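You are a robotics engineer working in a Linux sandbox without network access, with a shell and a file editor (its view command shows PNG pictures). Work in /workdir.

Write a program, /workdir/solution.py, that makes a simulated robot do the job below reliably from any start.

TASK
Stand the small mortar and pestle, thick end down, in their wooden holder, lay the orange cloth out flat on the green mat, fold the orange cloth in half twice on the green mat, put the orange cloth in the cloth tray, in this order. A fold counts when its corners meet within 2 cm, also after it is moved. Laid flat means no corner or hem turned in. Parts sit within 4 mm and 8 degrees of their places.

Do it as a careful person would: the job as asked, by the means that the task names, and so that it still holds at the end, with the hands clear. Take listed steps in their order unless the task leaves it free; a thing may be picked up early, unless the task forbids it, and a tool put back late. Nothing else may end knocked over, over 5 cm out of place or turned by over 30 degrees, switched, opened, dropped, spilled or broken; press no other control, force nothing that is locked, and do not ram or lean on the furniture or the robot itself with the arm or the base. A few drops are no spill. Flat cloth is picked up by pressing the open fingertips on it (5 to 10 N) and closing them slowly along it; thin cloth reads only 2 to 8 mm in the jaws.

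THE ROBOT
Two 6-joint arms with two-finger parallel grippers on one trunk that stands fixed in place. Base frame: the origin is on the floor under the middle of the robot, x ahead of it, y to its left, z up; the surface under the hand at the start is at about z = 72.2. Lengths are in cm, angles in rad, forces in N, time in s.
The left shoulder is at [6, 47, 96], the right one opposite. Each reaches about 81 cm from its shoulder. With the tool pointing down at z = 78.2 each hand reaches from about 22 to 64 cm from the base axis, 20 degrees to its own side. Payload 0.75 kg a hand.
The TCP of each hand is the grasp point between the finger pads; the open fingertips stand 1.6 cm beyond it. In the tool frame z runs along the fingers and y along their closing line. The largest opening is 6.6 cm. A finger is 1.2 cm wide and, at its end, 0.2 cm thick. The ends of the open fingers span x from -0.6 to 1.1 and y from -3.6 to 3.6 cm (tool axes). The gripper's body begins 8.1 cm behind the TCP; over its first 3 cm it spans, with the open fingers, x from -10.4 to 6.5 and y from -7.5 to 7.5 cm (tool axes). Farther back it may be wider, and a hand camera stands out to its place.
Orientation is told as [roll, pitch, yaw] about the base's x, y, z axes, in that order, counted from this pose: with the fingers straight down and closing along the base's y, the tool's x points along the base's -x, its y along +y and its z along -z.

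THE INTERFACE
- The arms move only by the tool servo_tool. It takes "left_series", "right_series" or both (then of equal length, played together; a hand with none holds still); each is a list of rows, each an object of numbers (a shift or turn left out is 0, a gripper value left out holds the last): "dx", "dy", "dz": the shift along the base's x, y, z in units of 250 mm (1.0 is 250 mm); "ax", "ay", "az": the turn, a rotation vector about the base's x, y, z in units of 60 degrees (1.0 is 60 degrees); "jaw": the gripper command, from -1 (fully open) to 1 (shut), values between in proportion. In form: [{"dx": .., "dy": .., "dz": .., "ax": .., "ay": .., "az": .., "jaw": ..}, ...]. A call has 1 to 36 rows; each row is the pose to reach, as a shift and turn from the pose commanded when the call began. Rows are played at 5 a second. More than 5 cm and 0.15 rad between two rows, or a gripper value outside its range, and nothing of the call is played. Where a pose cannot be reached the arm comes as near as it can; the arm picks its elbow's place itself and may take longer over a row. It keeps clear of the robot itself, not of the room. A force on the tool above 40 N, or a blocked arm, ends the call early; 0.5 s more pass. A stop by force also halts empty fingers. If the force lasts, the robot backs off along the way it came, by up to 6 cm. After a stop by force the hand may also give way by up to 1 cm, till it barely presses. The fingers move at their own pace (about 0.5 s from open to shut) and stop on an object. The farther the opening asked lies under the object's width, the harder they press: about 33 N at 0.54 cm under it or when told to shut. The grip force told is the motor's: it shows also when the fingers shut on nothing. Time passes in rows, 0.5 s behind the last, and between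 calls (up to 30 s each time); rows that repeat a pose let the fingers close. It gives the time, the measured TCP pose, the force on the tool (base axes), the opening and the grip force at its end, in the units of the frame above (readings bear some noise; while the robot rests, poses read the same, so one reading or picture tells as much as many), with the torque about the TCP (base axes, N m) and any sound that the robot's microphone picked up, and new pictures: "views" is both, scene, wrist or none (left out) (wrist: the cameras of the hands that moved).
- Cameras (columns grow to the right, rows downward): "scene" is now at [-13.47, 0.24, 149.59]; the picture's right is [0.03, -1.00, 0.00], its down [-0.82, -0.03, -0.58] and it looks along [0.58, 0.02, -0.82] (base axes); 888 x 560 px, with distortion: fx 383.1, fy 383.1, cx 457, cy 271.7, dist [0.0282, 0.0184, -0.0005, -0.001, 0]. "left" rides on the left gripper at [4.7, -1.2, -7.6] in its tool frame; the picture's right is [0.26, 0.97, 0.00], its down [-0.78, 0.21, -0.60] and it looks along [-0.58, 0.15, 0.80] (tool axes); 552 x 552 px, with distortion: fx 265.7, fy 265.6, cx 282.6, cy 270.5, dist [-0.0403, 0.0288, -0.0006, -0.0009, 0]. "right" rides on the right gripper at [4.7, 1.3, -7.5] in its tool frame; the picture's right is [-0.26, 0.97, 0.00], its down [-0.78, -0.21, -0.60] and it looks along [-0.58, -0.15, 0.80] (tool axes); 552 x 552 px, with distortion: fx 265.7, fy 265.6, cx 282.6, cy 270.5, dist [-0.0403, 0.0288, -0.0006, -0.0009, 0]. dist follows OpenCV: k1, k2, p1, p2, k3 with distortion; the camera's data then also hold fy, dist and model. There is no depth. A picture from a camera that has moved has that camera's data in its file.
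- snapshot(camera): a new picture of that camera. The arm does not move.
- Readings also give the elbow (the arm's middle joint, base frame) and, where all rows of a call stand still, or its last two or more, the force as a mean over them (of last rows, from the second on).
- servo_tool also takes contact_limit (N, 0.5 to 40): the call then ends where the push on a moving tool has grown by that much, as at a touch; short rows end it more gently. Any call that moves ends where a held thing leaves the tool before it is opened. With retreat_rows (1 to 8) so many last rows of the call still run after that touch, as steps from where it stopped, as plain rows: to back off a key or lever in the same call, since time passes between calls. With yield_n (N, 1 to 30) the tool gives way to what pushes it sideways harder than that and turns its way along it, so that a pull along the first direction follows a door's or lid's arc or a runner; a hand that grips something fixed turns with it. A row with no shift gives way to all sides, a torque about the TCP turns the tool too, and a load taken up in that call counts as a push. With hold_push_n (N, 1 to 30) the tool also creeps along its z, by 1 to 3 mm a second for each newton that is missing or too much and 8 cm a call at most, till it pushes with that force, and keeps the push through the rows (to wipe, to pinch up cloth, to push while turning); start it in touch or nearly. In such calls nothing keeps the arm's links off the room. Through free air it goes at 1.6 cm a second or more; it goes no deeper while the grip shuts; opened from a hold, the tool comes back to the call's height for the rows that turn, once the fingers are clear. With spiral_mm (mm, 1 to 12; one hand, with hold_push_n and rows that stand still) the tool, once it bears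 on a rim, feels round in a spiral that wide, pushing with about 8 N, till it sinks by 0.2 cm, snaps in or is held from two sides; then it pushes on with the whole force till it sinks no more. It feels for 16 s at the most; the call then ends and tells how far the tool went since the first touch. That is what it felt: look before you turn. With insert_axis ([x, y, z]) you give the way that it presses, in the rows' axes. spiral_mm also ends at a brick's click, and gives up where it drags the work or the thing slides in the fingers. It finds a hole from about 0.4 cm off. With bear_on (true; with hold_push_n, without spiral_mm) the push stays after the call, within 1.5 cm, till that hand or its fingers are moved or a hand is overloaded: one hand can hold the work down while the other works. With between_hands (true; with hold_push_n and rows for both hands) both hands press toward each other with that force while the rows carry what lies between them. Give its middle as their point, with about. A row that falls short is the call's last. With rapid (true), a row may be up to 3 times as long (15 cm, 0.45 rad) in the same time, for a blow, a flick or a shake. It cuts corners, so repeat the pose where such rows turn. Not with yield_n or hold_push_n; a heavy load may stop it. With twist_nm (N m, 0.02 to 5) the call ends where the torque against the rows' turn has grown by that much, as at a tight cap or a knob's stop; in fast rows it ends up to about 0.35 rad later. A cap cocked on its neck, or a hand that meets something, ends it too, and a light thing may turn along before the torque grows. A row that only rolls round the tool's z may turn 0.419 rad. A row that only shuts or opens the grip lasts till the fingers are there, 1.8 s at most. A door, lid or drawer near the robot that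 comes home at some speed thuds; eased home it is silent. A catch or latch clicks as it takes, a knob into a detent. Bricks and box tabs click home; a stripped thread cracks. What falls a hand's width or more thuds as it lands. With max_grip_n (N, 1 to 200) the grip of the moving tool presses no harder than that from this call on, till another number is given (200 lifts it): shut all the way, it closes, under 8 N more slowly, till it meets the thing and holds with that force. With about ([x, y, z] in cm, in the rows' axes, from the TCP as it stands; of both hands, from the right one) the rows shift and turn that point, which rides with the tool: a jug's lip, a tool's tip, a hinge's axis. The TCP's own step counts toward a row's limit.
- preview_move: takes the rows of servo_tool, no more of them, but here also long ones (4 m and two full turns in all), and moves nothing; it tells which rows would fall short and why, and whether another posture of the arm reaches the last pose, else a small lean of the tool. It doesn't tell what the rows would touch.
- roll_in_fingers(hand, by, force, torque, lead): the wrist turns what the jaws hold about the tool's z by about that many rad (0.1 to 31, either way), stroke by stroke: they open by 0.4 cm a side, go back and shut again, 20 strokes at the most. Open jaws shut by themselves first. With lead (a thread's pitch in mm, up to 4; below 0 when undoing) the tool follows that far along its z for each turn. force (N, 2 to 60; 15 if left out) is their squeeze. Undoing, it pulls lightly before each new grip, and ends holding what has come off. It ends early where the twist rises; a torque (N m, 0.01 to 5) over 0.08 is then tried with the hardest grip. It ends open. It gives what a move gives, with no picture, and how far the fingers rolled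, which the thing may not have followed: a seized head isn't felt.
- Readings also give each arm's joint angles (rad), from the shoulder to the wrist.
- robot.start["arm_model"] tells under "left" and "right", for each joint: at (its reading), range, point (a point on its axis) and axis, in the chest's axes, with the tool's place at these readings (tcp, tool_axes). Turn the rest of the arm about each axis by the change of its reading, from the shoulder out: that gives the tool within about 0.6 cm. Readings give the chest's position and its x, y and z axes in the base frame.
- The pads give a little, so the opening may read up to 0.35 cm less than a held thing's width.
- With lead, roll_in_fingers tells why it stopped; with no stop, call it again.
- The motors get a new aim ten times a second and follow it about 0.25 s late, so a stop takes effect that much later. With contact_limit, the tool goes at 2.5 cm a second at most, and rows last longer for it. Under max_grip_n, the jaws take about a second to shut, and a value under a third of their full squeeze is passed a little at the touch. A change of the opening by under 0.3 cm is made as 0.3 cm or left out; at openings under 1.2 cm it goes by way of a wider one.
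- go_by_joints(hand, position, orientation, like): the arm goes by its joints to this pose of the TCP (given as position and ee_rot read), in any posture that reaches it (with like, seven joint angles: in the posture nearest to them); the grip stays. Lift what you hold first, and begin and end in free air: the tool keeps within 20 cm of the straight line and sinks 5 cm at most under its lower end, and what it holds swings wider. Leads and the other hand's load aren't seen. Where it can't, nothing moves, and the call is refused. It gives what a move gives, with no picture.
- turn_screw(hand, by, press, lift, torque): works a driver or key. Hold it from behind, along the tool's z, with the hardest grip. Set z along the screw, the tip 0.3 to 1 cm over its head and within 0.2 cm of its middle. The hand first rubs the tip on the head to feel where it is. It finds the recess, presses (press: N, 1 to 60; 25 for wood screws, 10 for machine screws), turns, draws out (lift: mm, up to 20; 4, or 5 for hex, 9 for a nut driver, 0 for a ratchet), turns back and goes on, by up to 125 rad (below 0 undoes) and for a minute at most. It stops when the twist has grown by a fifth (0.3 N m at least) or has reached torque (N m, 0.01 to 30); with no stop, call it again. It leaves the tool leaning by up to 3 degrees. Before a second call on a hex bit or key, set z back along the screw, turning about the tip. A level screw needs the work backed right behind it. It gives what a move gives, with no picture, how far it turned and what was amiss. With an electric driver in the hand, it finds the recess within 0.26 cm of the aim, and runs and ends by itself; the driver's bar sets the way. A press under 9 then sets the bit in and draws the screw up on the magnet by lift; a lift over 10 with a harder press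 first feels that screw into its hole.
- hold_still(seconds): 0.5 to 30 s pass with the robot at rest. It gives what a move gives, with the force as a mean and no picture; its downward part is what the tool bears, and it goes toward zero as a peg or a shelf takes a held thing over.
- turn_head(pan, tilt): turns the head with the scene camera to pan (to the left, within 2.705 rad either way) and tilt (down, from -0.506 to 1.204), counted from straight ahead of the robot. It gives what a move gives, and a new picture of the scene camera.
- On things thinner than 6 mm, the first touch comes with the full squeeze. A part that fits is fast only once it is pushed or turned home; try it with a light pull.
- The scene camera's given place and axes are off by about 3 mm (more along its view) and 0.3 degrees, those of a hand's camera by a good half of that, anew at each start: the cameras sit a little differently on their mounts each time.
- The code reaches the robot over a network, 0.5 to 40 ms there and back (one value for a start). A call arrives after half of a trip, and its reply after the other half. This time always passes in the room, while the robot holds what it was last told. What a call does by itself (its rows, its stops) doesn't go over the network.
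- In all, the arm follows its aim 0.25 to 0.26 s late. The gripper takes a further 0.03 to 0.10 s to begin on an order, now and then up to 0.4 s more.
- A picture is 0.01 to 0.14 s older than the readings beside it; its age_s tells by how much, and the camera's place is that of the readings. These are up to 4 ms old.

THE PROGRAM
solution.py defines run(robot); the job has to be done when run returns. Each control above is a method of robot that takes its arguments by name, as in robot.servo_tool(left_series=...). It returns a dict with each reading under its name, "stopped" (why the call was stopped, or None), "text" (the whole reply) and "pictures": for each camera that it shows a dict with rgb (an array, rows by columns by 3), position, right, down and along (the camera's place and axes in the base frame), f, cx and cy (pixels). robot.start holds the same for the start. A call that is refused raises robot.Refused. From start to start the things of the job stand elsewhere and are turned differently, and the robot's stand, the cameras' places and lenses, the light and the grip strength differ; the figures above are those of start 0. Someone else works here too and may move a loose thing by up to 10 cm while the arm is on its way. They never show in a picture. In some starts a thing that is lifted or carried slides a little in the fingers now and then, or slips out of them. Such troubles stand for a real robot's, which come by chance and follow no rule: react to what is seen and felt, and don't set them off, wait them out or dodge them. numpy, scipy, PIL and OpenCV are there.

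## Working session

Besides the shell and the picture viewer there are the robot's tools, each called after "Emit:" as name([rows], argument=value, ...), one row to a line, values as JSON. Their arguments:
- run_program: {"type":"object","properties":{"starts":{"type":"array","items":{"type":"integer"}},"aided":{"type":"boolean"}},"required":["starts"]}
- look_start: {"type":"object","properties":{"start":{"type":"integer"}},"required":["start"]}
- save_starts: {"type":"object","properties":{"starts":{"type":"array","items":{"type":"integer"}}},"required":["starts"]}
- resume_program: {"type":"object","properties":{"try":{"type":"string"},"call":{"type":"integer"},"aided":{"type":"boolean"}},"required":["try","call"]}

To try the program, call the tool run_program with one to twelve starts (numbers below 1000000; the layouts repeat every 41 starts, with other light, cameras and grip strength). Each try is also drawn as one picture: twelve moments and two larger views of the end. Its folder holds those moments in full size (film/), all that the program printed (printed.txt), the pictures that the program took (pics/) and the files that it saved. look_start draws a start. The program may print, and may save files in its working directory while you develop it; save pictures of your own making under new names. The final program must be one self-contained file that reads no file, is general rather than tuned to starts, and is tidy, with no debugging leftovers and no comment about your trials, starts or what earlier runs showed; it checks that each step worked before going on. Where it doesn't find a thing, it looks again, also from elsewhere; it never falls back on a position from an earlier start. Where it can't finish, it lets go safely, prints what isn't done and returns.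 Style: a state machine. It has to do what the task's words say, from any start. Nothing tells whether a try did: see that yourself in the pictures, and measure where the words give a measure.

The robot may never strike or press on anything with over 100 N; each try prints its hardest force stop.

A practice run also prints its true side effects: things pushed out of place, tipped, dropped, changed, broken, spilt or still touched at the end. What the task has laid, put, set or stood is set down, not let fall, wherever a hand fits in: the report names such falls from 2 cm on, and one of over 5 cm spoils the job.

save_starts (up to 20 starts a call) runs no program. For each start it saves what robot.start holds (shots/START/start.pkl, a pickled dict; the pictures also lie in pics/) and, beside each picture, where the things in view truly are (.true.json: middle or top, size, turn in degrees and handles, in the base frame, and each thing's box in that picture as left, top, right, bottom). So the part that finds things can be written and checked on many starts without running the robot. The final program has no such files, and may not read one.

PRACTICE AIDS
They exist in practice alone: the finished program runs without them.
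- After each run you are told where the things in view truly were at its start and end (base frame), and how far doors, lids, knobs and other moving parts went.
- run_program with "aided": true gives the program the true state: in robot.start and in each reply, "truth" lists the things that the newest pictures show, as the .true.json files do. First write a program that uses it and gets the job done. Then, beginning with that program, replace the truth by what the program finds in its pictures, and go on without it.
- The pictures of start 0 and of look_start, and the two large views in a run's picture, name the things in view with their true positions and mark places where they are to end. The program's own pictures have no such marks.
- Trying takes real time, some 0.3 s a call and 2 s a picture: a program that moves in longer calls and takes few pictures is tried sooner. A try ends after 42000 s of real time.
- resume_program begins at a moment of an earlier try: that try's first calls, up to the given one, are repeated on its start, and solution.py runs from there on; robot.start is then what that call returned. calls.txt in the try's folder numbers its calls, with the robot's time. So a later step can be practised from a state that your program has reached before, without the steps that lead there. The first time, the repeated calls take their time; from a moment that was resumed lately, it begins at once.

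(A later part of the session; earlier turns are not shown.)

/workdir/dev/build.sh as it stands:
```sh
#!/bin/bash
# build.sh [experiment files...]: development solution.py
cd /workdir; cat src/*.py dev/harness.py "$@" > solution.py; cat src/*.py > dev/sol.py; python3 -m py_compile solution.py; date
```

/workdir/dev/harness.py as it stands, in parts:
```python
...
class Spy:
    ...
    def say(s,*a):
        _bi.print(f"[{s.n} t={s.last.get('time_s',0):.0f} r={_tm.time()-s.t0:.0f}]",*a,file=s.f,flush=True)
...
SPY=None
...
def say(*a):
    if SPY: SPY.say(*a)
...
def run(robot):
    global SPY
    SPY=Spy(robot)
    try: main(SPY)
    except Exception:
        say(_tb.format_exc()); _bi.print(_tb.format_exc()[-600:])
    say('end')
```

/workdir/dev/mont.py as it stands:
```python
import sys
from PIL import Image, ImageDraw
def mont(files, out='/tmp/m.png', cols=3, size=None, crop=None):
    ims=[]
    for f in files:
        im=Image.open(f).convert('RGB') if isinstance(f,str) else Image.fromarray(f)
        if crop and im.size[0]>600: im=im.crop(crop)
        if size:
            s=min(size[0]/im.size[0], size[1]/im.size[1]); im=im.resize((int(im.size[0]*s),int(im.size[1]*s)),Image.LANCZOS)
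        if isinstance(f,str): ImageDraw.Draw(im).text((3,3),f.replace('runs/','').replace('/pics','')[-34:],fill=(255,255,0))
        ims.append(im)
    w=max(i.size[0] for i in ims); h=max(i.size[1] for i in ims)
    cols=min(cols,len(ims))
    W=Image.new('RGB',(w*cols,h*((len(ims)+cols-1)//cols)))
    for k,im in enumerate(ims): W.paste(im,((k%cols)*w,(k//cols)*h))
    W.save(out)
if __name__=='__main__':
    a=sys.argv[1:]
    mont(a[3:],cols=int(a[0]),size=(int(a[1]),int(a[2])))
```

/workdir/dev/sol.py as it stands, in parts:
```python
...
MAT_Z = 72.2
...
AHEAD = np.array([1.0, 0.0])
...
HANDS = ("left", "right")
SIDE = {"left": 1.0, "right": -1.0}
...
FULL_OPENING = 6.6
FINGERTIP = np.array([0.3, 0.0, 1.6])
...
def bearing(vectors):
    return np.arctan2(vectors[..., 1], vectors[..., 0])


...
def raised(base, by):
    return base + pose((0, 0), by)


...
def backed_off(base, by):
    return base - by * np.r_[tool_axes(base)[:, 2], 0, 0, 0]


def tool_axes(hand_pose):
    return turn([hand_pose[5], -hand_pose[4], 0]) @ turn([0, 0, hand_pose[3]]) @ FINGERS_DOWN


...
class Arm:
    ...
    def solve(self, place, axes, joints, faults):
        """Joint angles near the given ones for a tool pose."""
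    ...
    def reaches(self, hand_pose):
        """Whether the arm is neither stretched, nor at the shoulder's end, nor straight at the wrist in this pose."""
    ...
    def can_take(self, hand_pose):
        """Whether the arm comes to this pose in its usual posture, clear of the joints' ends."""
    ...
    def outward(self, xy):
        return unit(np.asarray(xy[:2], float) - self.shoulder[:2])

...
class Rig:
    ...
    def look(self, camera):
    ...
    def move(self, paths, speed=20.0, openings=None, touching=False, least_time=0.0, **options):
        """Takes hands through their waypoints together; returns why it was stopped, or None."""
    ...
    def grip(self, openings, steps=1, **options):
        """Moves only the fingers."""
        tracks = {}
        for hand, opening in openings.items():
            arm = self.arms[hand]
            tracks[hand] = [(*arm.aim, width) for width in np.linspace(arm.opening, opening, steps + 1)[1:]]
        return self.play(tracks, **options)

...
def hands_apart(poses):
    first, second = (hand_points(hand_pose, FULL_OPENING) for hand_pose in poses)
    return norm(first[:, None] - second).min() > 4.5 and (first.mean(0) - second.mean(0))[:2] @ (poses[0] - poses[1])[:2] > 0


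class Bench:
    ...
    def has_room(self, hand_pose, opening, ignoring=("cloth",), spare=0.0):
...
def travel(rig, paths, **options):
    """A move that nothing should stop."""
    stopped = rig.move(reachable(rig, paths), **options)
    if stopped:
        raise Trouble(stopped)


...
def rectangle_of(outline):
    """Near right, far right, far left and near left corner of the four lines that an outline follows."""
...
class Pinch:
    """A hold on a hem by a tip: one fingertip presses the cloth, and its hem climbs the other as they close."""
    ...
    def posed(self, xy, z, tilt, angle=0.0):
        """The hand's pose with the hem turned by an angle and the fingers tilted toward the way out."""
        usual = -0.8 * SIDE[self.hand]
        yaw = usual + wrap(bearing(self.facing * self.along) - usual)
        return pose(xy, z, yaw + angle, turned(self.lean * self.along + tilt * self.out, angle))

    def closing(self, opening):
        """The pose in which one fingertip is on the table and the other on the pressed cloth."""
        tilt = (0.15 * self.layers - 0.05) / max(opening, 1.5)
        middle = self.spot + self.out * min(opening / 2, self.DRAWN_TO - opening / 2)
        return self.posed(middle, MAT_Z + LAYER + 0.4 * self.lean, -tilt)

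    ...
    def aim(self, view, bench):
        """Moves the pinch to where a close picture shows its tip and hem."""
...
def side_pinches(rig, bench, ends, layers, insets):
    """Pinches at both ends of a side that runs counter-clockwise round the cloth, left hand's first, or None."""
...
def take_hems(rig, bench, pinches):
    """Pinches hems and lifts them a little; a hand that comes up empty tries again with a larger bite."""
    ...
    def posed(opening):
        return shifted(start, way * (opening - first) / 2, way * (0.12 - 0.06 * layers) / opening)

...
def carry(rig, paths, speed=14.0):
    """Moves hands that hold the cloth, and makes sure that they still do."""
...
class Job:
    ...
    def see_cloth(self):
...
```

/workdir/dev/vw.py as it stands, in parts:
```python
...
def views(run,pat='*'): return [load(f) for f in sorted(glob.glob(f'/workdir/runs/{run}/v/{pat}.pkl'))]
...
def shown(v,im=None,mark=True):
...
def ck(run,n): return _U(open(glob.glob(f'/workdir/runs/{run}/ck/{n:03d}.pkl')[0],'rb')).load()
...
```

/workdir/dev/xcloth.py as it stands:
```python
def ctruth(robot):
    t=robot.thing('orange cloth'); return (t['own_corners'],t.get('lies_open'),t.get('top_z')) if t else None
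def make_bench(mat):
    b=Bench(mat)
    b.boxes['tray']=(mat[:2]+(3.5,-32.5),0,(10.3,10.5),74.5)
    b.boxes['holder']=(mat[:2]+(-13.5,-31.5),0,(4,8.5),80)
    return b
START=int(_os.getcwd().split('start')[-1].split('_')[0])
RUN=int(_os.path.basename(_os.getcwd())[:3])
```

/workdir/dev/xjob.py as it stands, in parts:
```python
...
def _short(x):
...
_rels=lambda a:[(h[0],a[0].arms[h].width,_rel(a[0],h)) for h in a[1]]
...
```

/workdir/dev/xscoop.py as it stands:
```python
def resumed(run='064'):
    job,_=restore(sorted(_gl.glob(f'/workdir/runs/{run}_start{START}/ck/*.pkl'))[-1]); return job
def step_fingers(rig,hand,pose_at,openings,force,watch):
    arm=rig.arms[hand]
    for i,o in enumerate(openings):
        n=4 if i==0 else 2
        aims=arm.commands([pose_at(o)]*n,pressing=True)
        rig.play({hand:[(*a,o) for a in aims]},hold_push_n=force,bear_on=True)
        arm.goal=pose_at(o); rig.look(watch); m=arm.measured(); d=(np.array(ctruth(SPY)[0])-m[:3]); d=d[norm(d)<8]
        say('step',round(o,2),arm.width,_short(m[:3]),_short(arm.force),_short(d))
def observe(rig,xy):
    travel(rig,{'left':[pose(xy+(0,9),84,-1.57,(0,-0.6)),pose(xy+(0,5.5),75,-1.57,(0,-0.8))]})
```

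Emit:
resume_program(try="064_start46", call=236, aided=true)

```text
start 46: the program ran to its end; ended at 350 s after 26 calls; force stops 0; side effects: mc cloth is still touched; picture: runs/073_start46/film.png
truly, at the start (base frame, cm): small cream mortar middle [25.4, 21.0, 73.7], turned -96.0 degrees; small cream pestle middle [25.1, 28.3, 75.5], turned -97.0 degrees; orange cloth middle [40.5, 25.7, 73.9], its own corners [[45.3, 21.0, 72.3], [36.0, 20.7, 72.1], [41.4, 18.0, 77.3], [47.0, 36.7, 72.1]], 27% lying open; green mat top [36.5, -7.0, 72.2], turned -90.0 degrees; cloth tray top [40.0, -39.5, 72.4], turned -90.0 degrees
truly, at the end (base frame, cm): small cream mortar middle [22.6, -34.6, 74.5], turned -93.0 degrees; small cream pestle middle [22.5, -43.7, 76.3], turned -95.0 degrees; orange cloth middle [46.2, -4.0, 74.8], its own corners [[59.8, 4.0, 72.5], [59.1, 3.6, 73.3], [33.0, -5.0, 77.6], [35.0, -5.7, 74.9]], 37% lying open; green mat top [36.5, -7.0, 72.2], turned -90.0 degrees; cloth tray top [40.0, -39.5, 72.4], turned -90.0 degrees; leaflet middle [71.1, -4.0, 85.3], turned 90.0 degrees; cloth tray middle [40.0, -39.5, 73.2], turned -90.0 degrees; wooden mortar holder middle [22.6, -38.8, 73.7], turned -90.0 degrees
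```

```bash
cd /workdir/dev; cat ../runs/073*/log.txt | cut -c1-220; cat > t2.py <<'E'
from vw import *
def crop(v):
    if v.tool is not None: return np.ascontiguousarray(shown(v)[::-1,::-1][100:452])
    return np.ascontiguousarray(shown(v)[130:482])
mont([crop(v) for a in sys.argv[1:] for v in views(*a.split(':'))],cols=4)
E
python3 t2.py '073*:*left' '073*:*scene'
```

```text
[1 t=324 r=1] LOOK 507 [[32.06, 15.82, 32.32, 15.71], [-0.64, 0.07, -0.25, -1.11]] ([[60.6, 3.9, 72.5], [59.9, 3.5, 73.3], [29.1, 4.8, 73.5], [29.4, 4.8, 73.4]], 0.51, 74.0)
[1 t=324 r=1] PAIRS [(1, 0, -0.7, -0.4, 0.8), (2, 3, -0.3, 0.0, 0.1)] 1.1
[1 t=324 r=1] True 0.019999999999999796
[3 t=327 r=5]   tip_near   [29.1, -9.97] -> [29.1, -9.35] 
[6 t=338 r=40]   work_fingers  0.0 5.0 -> None ([('r', 0.83, None)], [2.6])
[7 t=340 r=47]   take_hems   [('P', 'r', [30.34, -7.58], [-1.0, 0.02], 0.02, 1)] -> None 
[9 t=344 r=68]   carry  -> None [('r', 0.25, None)]
[11 t=344 r=71] 3 ([[60.3, 3.6, 72.5], [59.6, 3.2, 73.3], [28.7, 4.9, 73.4], [29.0, 4.9, 73.3]], 0.5, 76.6)
[12 t=345 r=75]   carry  -> None [('r', 0.25, None)]
[14 t=345 r=77] 5 ([[60.3, 3.6, 72.5], [59.6, 3.3, 73.3], [28.8, 4.3, 74.2], [29.1, 4.5, 74.1]], 0.48, 78.6)
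[15 t=346 r=83]   carry  -> None [('r', 0.25, None)]
[17 t=346 r=85] 7 ([[60.2, 3.7, 72.5], [59.5, 3.3, 73.3], [28.9, 3.3, 75.6], [29.3, 3.5, 75.4]], 0.46, 80.7)
[18 t=348 r=90]   carry  -> None [('r', 0.25, None)]
[20 t=348 r=92] 9 ([[60.2, 3.8, 72.5], [59.5, 3.4, 73.3], [29.4, 1.4, 76.1], [30.0, 0.5, 74.5]], 0.44, 82.6)
[21 t=349 r=98]   carry  -> None [('r', 0.24, None)]
[23 t=349 r=100] 11 ([[60.0, 3.9, 72.5], [59.3, 3.5, 73.3], [30.2, -0.9, 77.6], [32.0, -3.0, 74.2]], 0.41, 84.7)
[24 t=350 r=104]   carry  -> None [('r', 0.24, None)]
[26 t=350 r=106] 13 ([[59.8, 4.0, 72.5], [59.1, 3.6, 73.3], [33.1, -5.0, 77.5], [35.0, -5.7, 74.9]], 0.37, 86.6)
[26 t=350 r=106] end
```

View /tmp/m.png

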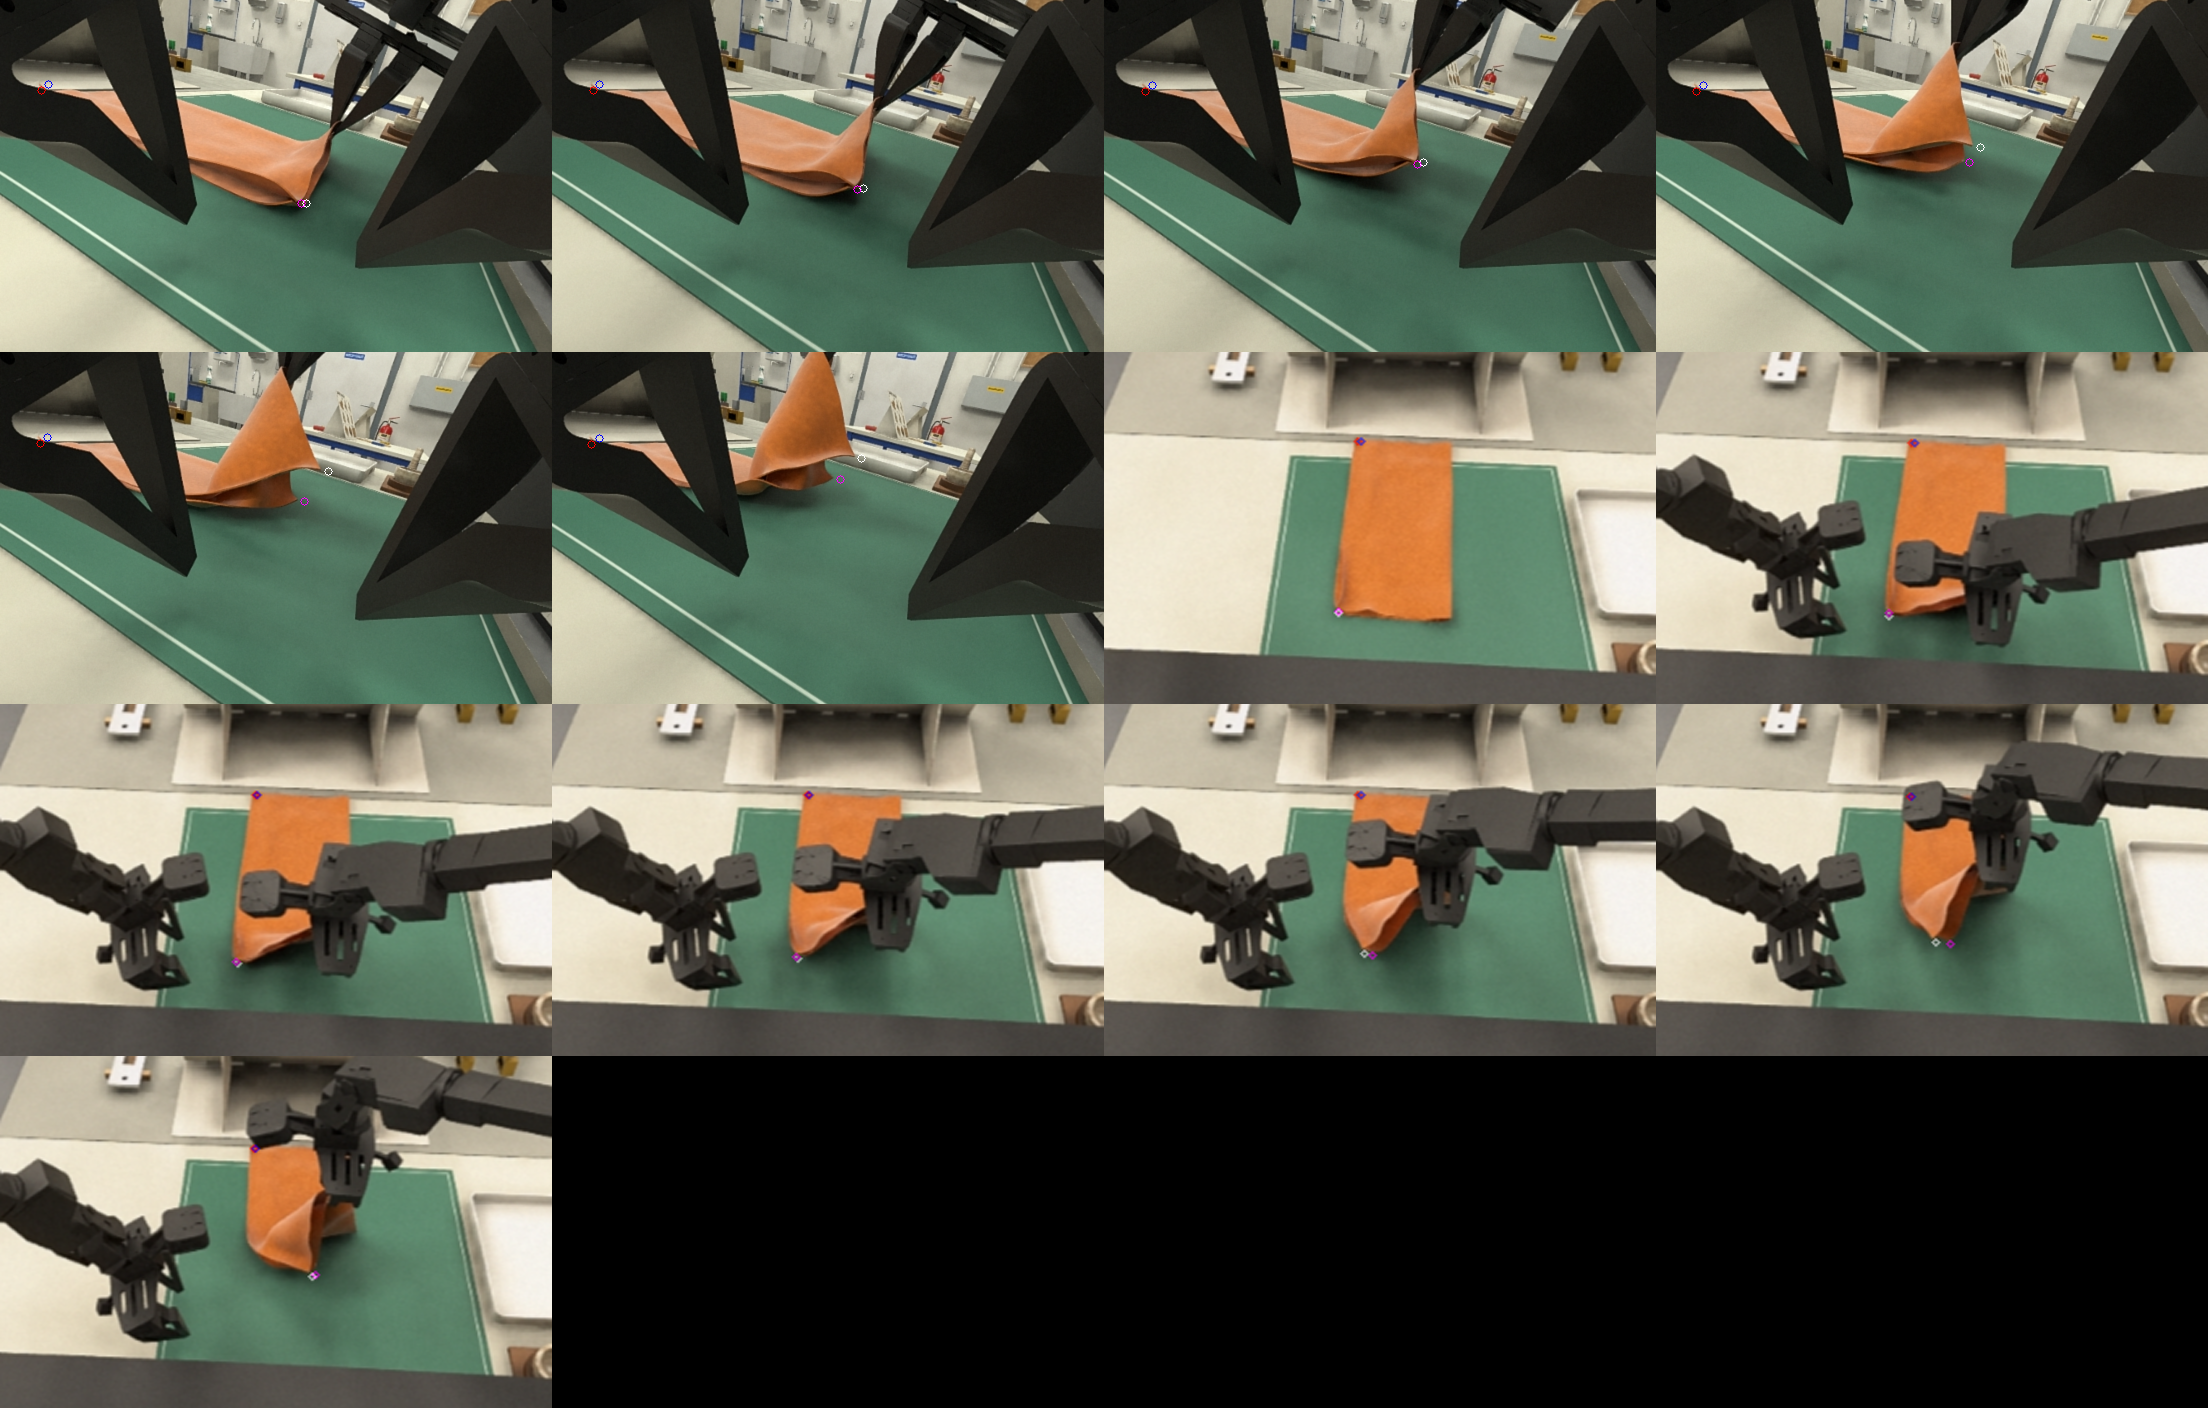

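```bash
cd /workdir/dev; ls ../runs/064_start46/ck | tail -1; cat > t3.py <<'E'
from vw import *
job,_=ck('064_start46',int(sorted(os.listdir('/workdir/runs/064_start46/ck'))[-1][:3]))
rig,bench=job.rig,job.bench
print(rig.arms['left'].limits.T)
for hand,p in (('left',(32,3,74.3)),('left',(32,-2,74.3)),('right',(34,-7,79.2))):
  for facing in (1,-1):
    along=np.array([0,-SIDE[hand]]); P=Pinch(hand,np.zeros(2),along,-AHEAD,2,0); P.facing=facing
    print(hand,p,facing,'tilt 0.2..-0.8')
    for P.lean in (0,0.15,0.3,0.45,0.6,0.75):
        s=''
        for t in np.arange(0.2,-0.81,-0.1):
            q=P.posed(p[:2],p[2],t); a=rig.arms[hand]
            s+='r' if not a.reaches(q) else 'j' if not a.can_take(q) else 'd' if not bench.has_room(q,5) else '.'
        print('  ',P.lean,s,end='')
    print()
E
python3 t3.py
```

```text
265.pkl
[[-3.05 -1.82  0.03 -3.05 -1.83 -3.05]
 [ 3.05  1.22  3.11  3.05  2.2   3.05]]
left (32, 3, 74.3) 1 tilt 0.2..-0.8
   0 ...........   0.15 ...........   0.3 ...........   0.45 .....rrrrrr   0.6 ....rrrrrrr   0.75 ...rrrrrrrr
left (32, 3, 74.3) -1 tilt 0.2..-0.8
   0 .....jjjjjj   0.15 .....jjjjjj   0.3 .....jjjjjj   0.45 .....rrrrrr   0.6 ....rrrrrrr   0.75 ...rrrrrrrr
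left (32, -2, 74.3) 1 tilt 0.2..-0.8
   0 ...........   0.15 ...........   0.3 ...........   0.45 ...........   0.6 ....rrrrrrr   0.75 ...rrrrrrrr
left (32, -2, 74.3) -1 tilt 0.2..-0.8
   0 .....jjjjjj   0.15 .....jjjjjj   0.3 .....jjjjjj   0.45 .....jjjjjj   0.6 ....rrrrrrr   0.75 ...rrrrrrrr
right (34, -7, 79.2) 1 tilt 0.2..-0.8
   0 ...........   0.15 ...........   0.3 ...........   0.45 .....rrrrrr   0.6 ....rrrrrrr   0.75 ....rrrrrrr
right (34, -7, 79.2) -1 tilt 0.2..-0.8
   0 ......jjjjj   0.15 ......jjjjj   0.3 ......jjjjj   0.45 .....rrrrrr   0.6 ....rrrrrrr   0.75 ....rrrrrrr
```

```bash
cd /workdir; dev/lg '071*' 'LOOK|PAIRS|take_hems|slide|CK|ck' 170; dev/lg '064_start4[34]' 'PAIRS|slide' 120 | tail -12; cat > dev/e30.py <<'E'
def slip_under(rig,bench,lifter,pinch,tilt=0.55):
    def at(ahead,aside,height,opening=FULL_OPENING):
        p=pinch.posed(pinch.hem-ahead*pinch.out+aside*pinch.along,MAT_Z+height,-tilt)
        y=tool_axes(p)[:,1]; p[:3]+=y*np.sign(y[2])*opening/2
        return p
    def lifted(ahead,height): return lifter.posed(lifter.spot-ahead*lifter.out,MAT_Z+height,-0.1)
    h=pinch.hand
    hover=backed_off(pinch.closing(pinch.opening),7)
    travel(rig,{h:[raised(hover,5),hover]},openings={h:FULL_OPENING})
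    pinch.aim(rig.look(h),bench)
    say('room',bench.has_room(at(0.3,1.5,0.6),6.6),hands_apart([at(0.3,1.5,0.6),lifted(4,7)]),hands_apart([at(2.2,0,0.6,0),lifted(0.5,2.5)]),rig.arms[h].can_take(at(0.3,1.5,0.6)),rig.arms[h].can_take(at(2.2,0,0.6,0)),_short(pinch.hem))
    carry(rig,{lifter.hand:[lifted(1.5,5),lifted(4,7)]},speed=8); rig.look(h); say(ctruth(SPY))
    travel(rig,{h:[at(0.3,-1,5),at(0.3,1,2.5),at(0.3,1,0.6)]},speed=8); rig.look(h); rig.look('scene')
    rig.move({h:[at(2.0,1,0.6),at(2.4,0,0.6)]},speed=5); rig.look(h); say(ctruth(SPY))
    carry(rig,{lifter.hand:[lifted(1.5,4.5),lifted(0.5,2.5)]},speed=8); rig.look(h); say(ctruth(SPY))
    rig.move({h:at(2.2,0,0.9,0)},openings={h:0.0},least_time=2); rig.grip({h:0.0},steps=2); rig.look(h); rig.look('scene')
    say(_rels([rig,HANDS]),ctruth(SPY))
def main(robot):
    job=resumed(); rig,bench=job.rig,job.bench
    c=rectangle_of(job.see_cloth())
    l,p=side_pinches(rig,bench,c[[3,0]],2,[2.8,1.3])
    p.facing,p.lean=-1,0.42; l.facing,l.lean=1,0.33
    take_hems(rig,bench,[p])
    slip_under(rig,bench,p,l)
    carry(rig,{q.hand:q.posed(q.hem-6*q.out,MAT_Z+8,0) for q in (l,p)},speed=8); rig.look('left'); rig.look('right'); rig.look('scene'); say(ctruth(SPY))
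E
dev/build.sh dev/xcloth.py dev/xjob.py dev/xscoop.py dev/e30.py
```

```text
== 071_start60
[1 t=306 r=1] LOOK 996 [[31.26, 31.51, 31.63, 31.79], [-0.45, -0.05, -0.37, -0.71]] [[29.1, -8.5, 72.3], [28.4, 23.0, 72.3], [59.5, 23.2, 72.5], [60.5, -7.8, 72.3]], 1.0,
[1 t=306 r=1] checkpoint fold_once
[8 t=322 r=53] take_hems ['P', 'l', [28.57, 20.79], [-1.0, -0.03], 0.06, 1, 'P', 'r', [29.18, -5.56], [-1.0, -0.03], 0.06, 1] -> None 
[23 t=340 r=113] LOOK 500 [[15.84, 31.88, 15.69, 31.91], [-0.76, -0.13, -0.81, -0.64]] [[43.3, -7.0, 73.0], [41.0, 23.4, 74.1], [43.0, 23.3, 72.3], [44.1, -7.4, 72.3]], 0
[23 t=340 r=113] PAIRS [0, 3, -0.8, 0.4, 0.7, 1, 2, -2.0, 0.1, 1.8] 2.7
[23 t=340 r=113] checkpoint fold_again
[28 t=354 r=146] slide <376> [34.79, 8.57] [43.16, 4.25] 1.53 -> None 
[29 t=354 r=147] LOOK 500 [[31.62, 15.79, 31.6, 15.94], [-0.55, -0.47, -0.01, -1.13]] [[59.5, 11.0, 73.0], [29.2, 10.2, 74.1], [29.4, 12.2, 72.3], [59.9, 11.7, 72.3]], 0.
[29 t=354 r=147] PAIRS [0, 3, -0.4, -0.7, 0.7, 1, 2, -0.2, -2.0, 1.8] 2.7
[36 t=371 r=199] take_hems ['P', 'l', [28.64, 10.04], [-1.0, 0.0], 0.28, -1, 'P', 'r', [28.4, -0.87], [-1.0, 0.0], 0.28, -1] -> None 
[56 t=394 r=289] LOOK 276 [[17.93, 16.49, 15.81, 17.14], [-0.93, -0.66, -0.85, -1.6]] [[41.6, 14.0, 72.9], [40.4, 13.5, 72.7], [27.9, -4.2, 72.3], [43.0, 13.7, 72.3]], 0.
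[56 t=394 r=289] PAIRS [1, 3, -2.6, -0.2, 0.4, 0, 3, -1.4, 0.3, 0.6] 2.6
[62 t=407 r=327] LOOK 276 [[17.9, 16.26, 16.22, 16.81], [-0.62, -0.7, -0.89, -1.62]] [[46.6, 13.4, 72.6], [46.8, 13.0, 72.6], [30.3, -2.7, 72.3], [47.9, 12.7, 72.3]], 0.2
[62 t=407 r=327] PAIRS [0, 3, -1.3, 0.7, 0.3, 1, 3, -1.1, 0.3, 0.3] 1.5
[62 t=407 r=327] checkpoint put_in_tray
[68 t=424 r=375] LOOK 292 [[17.17, 16.91, 18.36, 17.01], [-1.64, -0.91, -1.47, -1.0]] [[32.8, 5.6, 72.4], [32.9, 5.8, 72.4], [50.8, -8.9, 72.3], [33.3, 7.0, 72.3]], 0.28,
[68 t=424 r=375] PAIRS [0, 3, -0.5, -1.4, 0.1, 1, 3, -0.4, -1.2, 0.1] 1.5
[77 t=456 r=535] LOOK 321 [[16.9, 16.09, 18.9, 23.35], [-3.03, -0.14, -2.31, -1.63]] [[34.2, -13.5, 75.0], [40.3, -11.0, 73.7], [41.8, -26.4, 73.5], [34.4, -12.2, 74.0]],
[77 t=456 r=535] PAIRS [3, 1, -5.9, -1.2, 0.3, 0, 1, -6.1, -2.5, 1.3] 6.7
== 064_start43
[215 t=298 r=503] slide <498> [43.0, -4.48] [41.89, -4.71] 0.11 -> None 
[231 t=330 r=571] slide <494> [38.1, 0.2] [41.22, -4.71] 0.04 -> None 
[237 t=341 r=586] slide <501> [40.54, -3.93] [41.98, -4.71] 0.03 -> None 
[253 t=381 r=662] slide <490> [37.85, 0.26] [43.5, -4.81] -1.55 -> None 
[259 t=392 r=679] slide <506> [43.16, -2.69] [39.35, -4.71] -0.08 -> None 
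[265 t=403 r=693] slide <508> [39.54, -4.28] [43.73, -4.71] -0.01 -> None 
[294 t=450 r=814] slide <372> [42.38, -4.5] [44.66, -2.71] 1.68 -> None 
== 064_start44
[223 t=338 r=617] slide <502> [40.86, 3.0] [40.05, 1.01] -0.01 -> None 
[229 t=348 r=634] slide <503> [40.4, 1.19] [43.59, 1.01] 0.02 -> None 
[258 t=391 r=727] slide <366> [42.0, -2.47] [44.79, 0.0] 1.61 -> None 
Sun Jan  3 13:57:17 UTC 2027
```

Emit:
resume_program(try="064_start46", call=236, aided=true)

```text
start 46: the program ran to its end; ended at 328 s after 3 calls; force stops 0; side effects: none; picture: runs/074_start46/film.png
truly, at the start (base frame, cm): small cream mortar middle [25.4, 21.0, 73.7], turned -96.0 degrees; small cream pestle middle [25.1, 28.3, 75.5], turned -97.0 degrees; orange cloth middle [40.5, 25.7, 73.9], its own corners [[45.3, 21.0, 72.3], [36.0, 20.7, 72.1], [41.4, 18.0, 77.3], [47.0, 36.7, 72.1]], 27% lying open; green mat top [36.5, -7.0, 72.2], turned -90.0 degrees; cloth tray top [40.0, -39.5, 72.4], turned -90.0 degrees
truly, at the end (base frame, cm): small cream mortar middle [22.6, -34.6, 74.5], turned -93.0 degrees; small cream pestle middle [22.5, -43.7, 76.3], turned -95.0 degrees; orange cloth middle [44.5, -2.8, 72.4], its own corners [[60.6, 3.9, 72.5], [59.9, 3.5, 73.3], [29.1, 4.8, 73.5], [29.4, 4.8, 73.4]], 51% lying open; green mat top [36.5, -7.0, 72.2], turned -90.0 degrees; cloth tray top [40.0, -39.5, 72.4], turned -90.0 degrees; wooden mortar holder middle [22.6, -38.8, 73.7], turned -90.0 degrees; cloth tray middle [40.0, -39.5, 73.2], turned -90.0 degrees; leaflet middle [71.1, -4.0, 85.3], turned 90.0 degrees
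Traceback (most recent call last):
  File "solution.py", line 1884, in run
    try: main(SPY)
         ~~~~^^^^^
  File "solution.py", line 1977, in main
    take_hems(rig,bench,[p])
    ~~~~~~~~~^^^^^^^^^^^^^^^
  File "solution.py", line 1910, in g
    r=f(*a,**k); say(' ',name,*[_short(x) for x in a if not isinstance(x,dict)],'->',_short(r),after(a) if after else ''); return r
  File "solution.py", line 1307, in take_hems
    raise Trouble("there is no room to take the cloth")
<run_path>.Trouble: there is no room to take the cloth
```

```bash
cd /workdir/dev; cat ../runs/074*/log.txt | cut -c1-220 | grep -v carry; python3 t2.py '074*:*left' '074*:*right' '074*:*scene'
```

```text
[1 t=324 r=1] LOOK 507 [[32.06, 15.82, 32.32, 15.71], [-0.64, 0.07, -0.25, -1.11]] ([[60.6, 3.9, 72.5], [59.9, 3.5, 73.3], [29.1, 4.8, 73.5], [29.4, 4.8, 73.4]], 0.51, 74.0)
[1 t=324 r=1] PAIRS [(1, 0, -0.7, -0.4, 0.8), (2, 3, -0.3, 0.0, 0.1)] 1.1
[3 t=328 r=5]   tip_near   [29.1, -9.97] -> [28.82, -9.59] 
[3 t=328 r=5] Traceback (most recent call last):
  File "solution.py", line 1884, in run
    try: main(SPY)
         ~~~~^^^^^
  File "solution.py", line 1977, in main
    take_hems(rig,bench,[p])
    ~~~~~~~~~^^^^^^^^^^^^^^^
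  File "solution.py", line 1910, in g
    r=f(*a,**k); say(' ',name,*[_short(x) for x in a if not isinstance(x,dict)],'->',_short(r),after(a) if after else ''); return r
  File "solution.py", line 1307, in take_hems
    raise Trouble("there is no room to take the cloth")
<run_path>.Trouble: there is no room to take the cloth

[3 t=328 r=5] end
```

View /tmp/m.png

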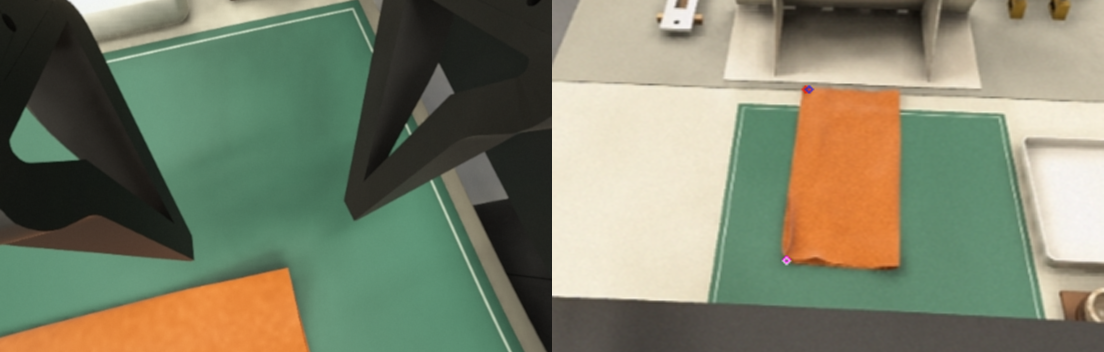

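```bash
cd /workdir/dev; cat > t3.py <<'E'
from vw import *
job,_=ck('064_start46',265)
rig,bench=job.rig,job.bench
def J(hand,q):
    a=rig.arms[hand]; swing=-SIDE[hand]*bearing(a.outward(q)); ax=tool_axes(q)
    j,m=a.solve(q[:3]-ax@FINGERTIP,ax,np.array([swing,0.6,1.5,0,0.9,swing+SIDE[hand]*q[3]]),a.faults)
    return '%s(%4.1f %4.2f %4.1f)'%(' ' if a.reaches(q) else 'r',*j[3:])
for hand,p,facing,ts in (('right',(30,-8,72.3),-1,(0,-0.17)),('right',(29.5,-5,72.3),-1,(0,-0.17)),('right',(22,-5,90),-1,(0,-0.1)),('right',(26,-5,86),-1,(0,-0.25)),('left',(31,5,73),1,(-0.4,-0.55)),('left',(22,5,90),1,(0,-0.1)),('left',(26,5,86),1,(0,-0.25))):
    along=np.array([0,-SIDE[hand]]); P=Pinch(hand,np.zeros(2),along,-AHEAD,2,0); P.facing=facing
    for t in ts:
        print(hand,p,t,end=': ')
        for P.lean in (0.2,0.3,0.4,0.5,0.6,0.7): print(J(hand,P.posed(p[:2],p[2],t)),end='')
        print()
E
python3 t3.py
```

```text
right (30, -8, 72.3) 0:  ( 0.2 0.58  2.3) ( 0.4 0.47  2.1) ( 0.7 0.39  1.7) ( 1.2 0.37  1.3) ( 1.6 0.42  0.9)r( 1.8 0.52  0.6)
right (30, -8, 72.3) -0.17:  (-0.1 0.42  2.7) ( 0.0 0.28  2.5)r( 0.7 0.16  1.9)r( 1.9 0.19  0.6)r( 2.3 0.32  0.2)r( 2.4 0.48  0.1)
right (29.5, -5, 72.3) 0:  ( 0.2 0.63  2.4) ( 0.4 0.51  2.2) ( 0.6 0.41  1.9) ( 1.1 0.37  1.5) ( 1.5 0.40  1.0)r( 1.8 0.48  0.7)
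right (29.5, -5, 72.3) -0.17:  (-0.1 0.48  2.7) (-0.0 0.33  2.6)r( 0.3 0.20  2.2)r( 1.5 0.16  1.0)r( 2.2 0.27  0.3)r( 2.4 0.42  0.1)
right (22, -5, 90) 0:  ( 0.1 1.00  2.6) ( 0.2 0.87  2.6) ( 0.2 0.74  2.5) ( 0.4 0.62  2.3) ( 0.6 0.52  2.1) ( 0.9 0.45  1.8)
right (22, -5, 90) -0.1:  (-0.0 0.94  2.8) ( 0.0 0.81  2.7) ( 0.1 0.67  2.6) ( 0.2 0.54  2.5) ( 0.4 0.41  2.3) ( 0.8 0.32  1.9)
right (26, -5, 86) 0:  ( 0.1 0.92  2.5) ( 0.2 0.79  2.4) ( 0.3 0.67  2.3) ( 0.5 0.57  2.1) ( 0.8 0.49  1.8) ( 1.1 0.46  1.5)
right (26, -5, 86) -0.25:  (-0.3 0.77  2.9) (-0.2 0.63  2.9) (-0.2 0.48  2.8) (-0.1 0.33  2.7)r( 0.3 0.18  2.4)r( 1.7 0.14  0.9)
left (31, 5, 73) -0.4:  (-0.7 0.42  0.2) (-0.9 0.28  0.4)r(-1.5 0.17  1.0)r( 0.7 -0.17 -1.2)r( 0.2 -0.29 -0.7)r( 0.0 -0.44 -0.5)
left (31, 5, 73) -0.55:  (-1.1 0.48  0.7) (-1.4 0.39  1.0)r(-1.8 0.35  1.4)r(-2.3 0.38  1.8)r(-2.6 0.48  2.2)r( 0.3 -0.59 -0.8)
left (22, 5, 90) 0:  ( 0.1 0.98 -0.5) ( 0.2 0.85 -0.5) ( 0.3 0.73 -0.6) ( 0.5 0.61 -0.8) ( 0.7 0.50 -1.0) ( 1.0 0.43 -1.3)
left (22, 5, 90) -0.1:  ( 0.0 0.92 -0.4) ( 0.1 0.79 -0.4) ( 0.2 0.65 -0.5) ( 0.3 0.52 -0.6) ( 0.5 0.40 -0.8) ( 0.8 0.30 -1.2)
left (26, 5, 86) 0:  ( 0.2 0.90 -0.6) ( 0.3 0.78 -0.7) ( 0.4 0.66 -0.8) ( 0.6 0.55 -1.0) ( 0.8 0.47 -1.2) ( 1.2 0.44 -1.6)
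left (26, 5, 86) -0.25:  (-0.2 0.75 -0.2) (-0.1 0.61 -0.3) (-0.1 0.46 -0.3) ( 0.0 0.31 -0.4)r( 0.3 0.17 -0.7)r( 1.6 0.11 -2.0)
```

```bash
cd /workdir; sed -i 's/p.facing,p.lean=-1,0.42; l.facing,l.lean=1,0.33/p.facing,p.lean=-1,0.26; l.facing,l.lean=1,0.25/; s/^    slip_under(rig,bench,p,l)/    p.lean=0.45; carry(rig,{"right":p.posed(p.spot-0.5*p.out,MAT_Z+2.8,0)}); slip_under(rig,bench,p,l)/; s/MAT_Z+height,-0.1)/MAT_Z+height,0.0)/' dev/e30.py; grep -n "Traceback\|print_exc\|format_exc" dev/harness.py; sed -i 's/format_exc()/format_exc()[-200:]/' dev/harness.py; dev/build.sh dev/xcloth.py dev/xjob.py dev/xscoop.py dev/e30.py
```

```text
56:        say(_tb.format_exc()); _bi.print(_tb.format_exc()[-600:])
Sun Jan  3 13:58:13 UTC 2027
```

Emit:
resume_program(try="064_start46", call=236, aided=true)

```text
start 46: the program ran to its end; ended at 354 s after 27 calls; force stops 0; side effects: mc cloth is still touched; picture: runs/075_start46/film.png
truly, at the start (base frame, cm): small cream mortar middle [25.4, 21.0, 73.7], turned -96.0 degrees; small cream pestle middle [25.1, 28.3, 75.5], turned -97.0 degrees; orange cloth middle [40.5, 25.7, 73.9], its own corners [[45.3, 21.0, 72.3], [36.0, 20.7, 72.1], [41.4, 18.0, 77.3], [47.0, 36.7, 72.1]], 27% lying open; green mat top [36.5, -7.0, 72.2], turned -90.0 degrees; cloth tray top [40.0, -39.5, 72.4], turned -90.0 degrees
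truly, at the end (base frame, cm): small cream mortar middle [22.6, -34.6, 74.5], turned -93.0 degrees; small cream pestle middle [22.5, -43.7, 76.3], turned -95.0 degrees; orange cloth middle [44.8, -3.5, 73.7], its own corners [[60.0, 3.7, 72.5], [59.3, 3.3, 73.3], [33.9, 1.8, 80.3], [30.4, -1.0, 73.0]], 43% lying open; cloth tray top [40.0, -39.5, 72.4], turned -90.0 degrees; cloth tray middle [40.0, -39.5, 73.2], turned -90.0 degrees; wooden mortar holder middle [22.6, -38.8, 73.7], turned -90.0 degrees; leaflet middle [71.1, -4.0, 85.3], turned 90.0 degrees
```

```bash
cd /workdir/dev; cat ../runs/075*/log.txt | cut -c1-220 | grep -v carry; python3 t2.py '075*:*left' '075*:*right' '075*:*scene'
```

```text
[1 t=324 r=1] LOOK 507 [[32.06, 15.82, 32.32, 15.71], [-0.64, 0.07, -0.25, -1.11]] ([[60.6, 3.9, 72.5], [59.9, 3.5, 73.3], [29.1, 4.8, 73.5], [29.4, 4.8, 73.4]], 0.51, 74.0)
[1 t=324 r=1] PAIRS [(1, 0, -0.7, -0.4, 0.8), (2, 3, -0.3, 0.0, 0.1)] 1.1
[3 t=328 r=5]   tip_near   [29.1, -9.97] -> [28.84, -9.79] 
[6 t=334 r=23]   work_fingers  0.0 5.0 -> None ([('r', 0.69, None)], [2.6])
[7 t=336 r=29]   take_hems   [('P', 'r', [30.18, -8.22], [-1.0, 0.02], 0.26, -1)] -> None 
[10 t=340 r=49]   tip_near   [29.46, 5.74] -> [28.64, 4.25] 
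[10 t=340 r=49] room True False False True True [28.76, 1.45]
[12 t=342 r=57] ([[60.0, 3.7, 72.5], [59.3, 3.3, 73.3], [28.8, 0.8, 72.7], [29.1, 0.5, 72.6]], 0.45, 80.5)
[17 t=346 r=76] ([[60.0, 3.7, 72.5], [59.3, 3.3, 73.3], [30.8, 1.6, 72.7], [30.9, 1.4, 72.5]], 0.44, 80.5)
[19 t=348 r=84] ([[60.0, 3.7, 72.5], [59.3, 3.3, 73.3], [30.8, 1.6, 72.7], [30.9, 1.4, 72.5]], 0.46, 76.1)
[23 t=352 r=101] [('l', 0.2, (3, [-0.3, -0.6, 0.1])), ('r', 0.27, None)] ([[60.0, 3.7, 72.5], [59.3, 3.3, 73.3], [30.6, 2.0, 73.6], [30.9, 1.0, 73.1]], 0.46, 76.0)
[27 t=354 r=113] ([[60.0, 3.7, 72.5], [59.3, 3.3, 73.3], [33.9, 1.8, 80.3], [30.4, -1.0, 73.0]], 0.43, 81.8)
[27 t=354 r=113] end
```

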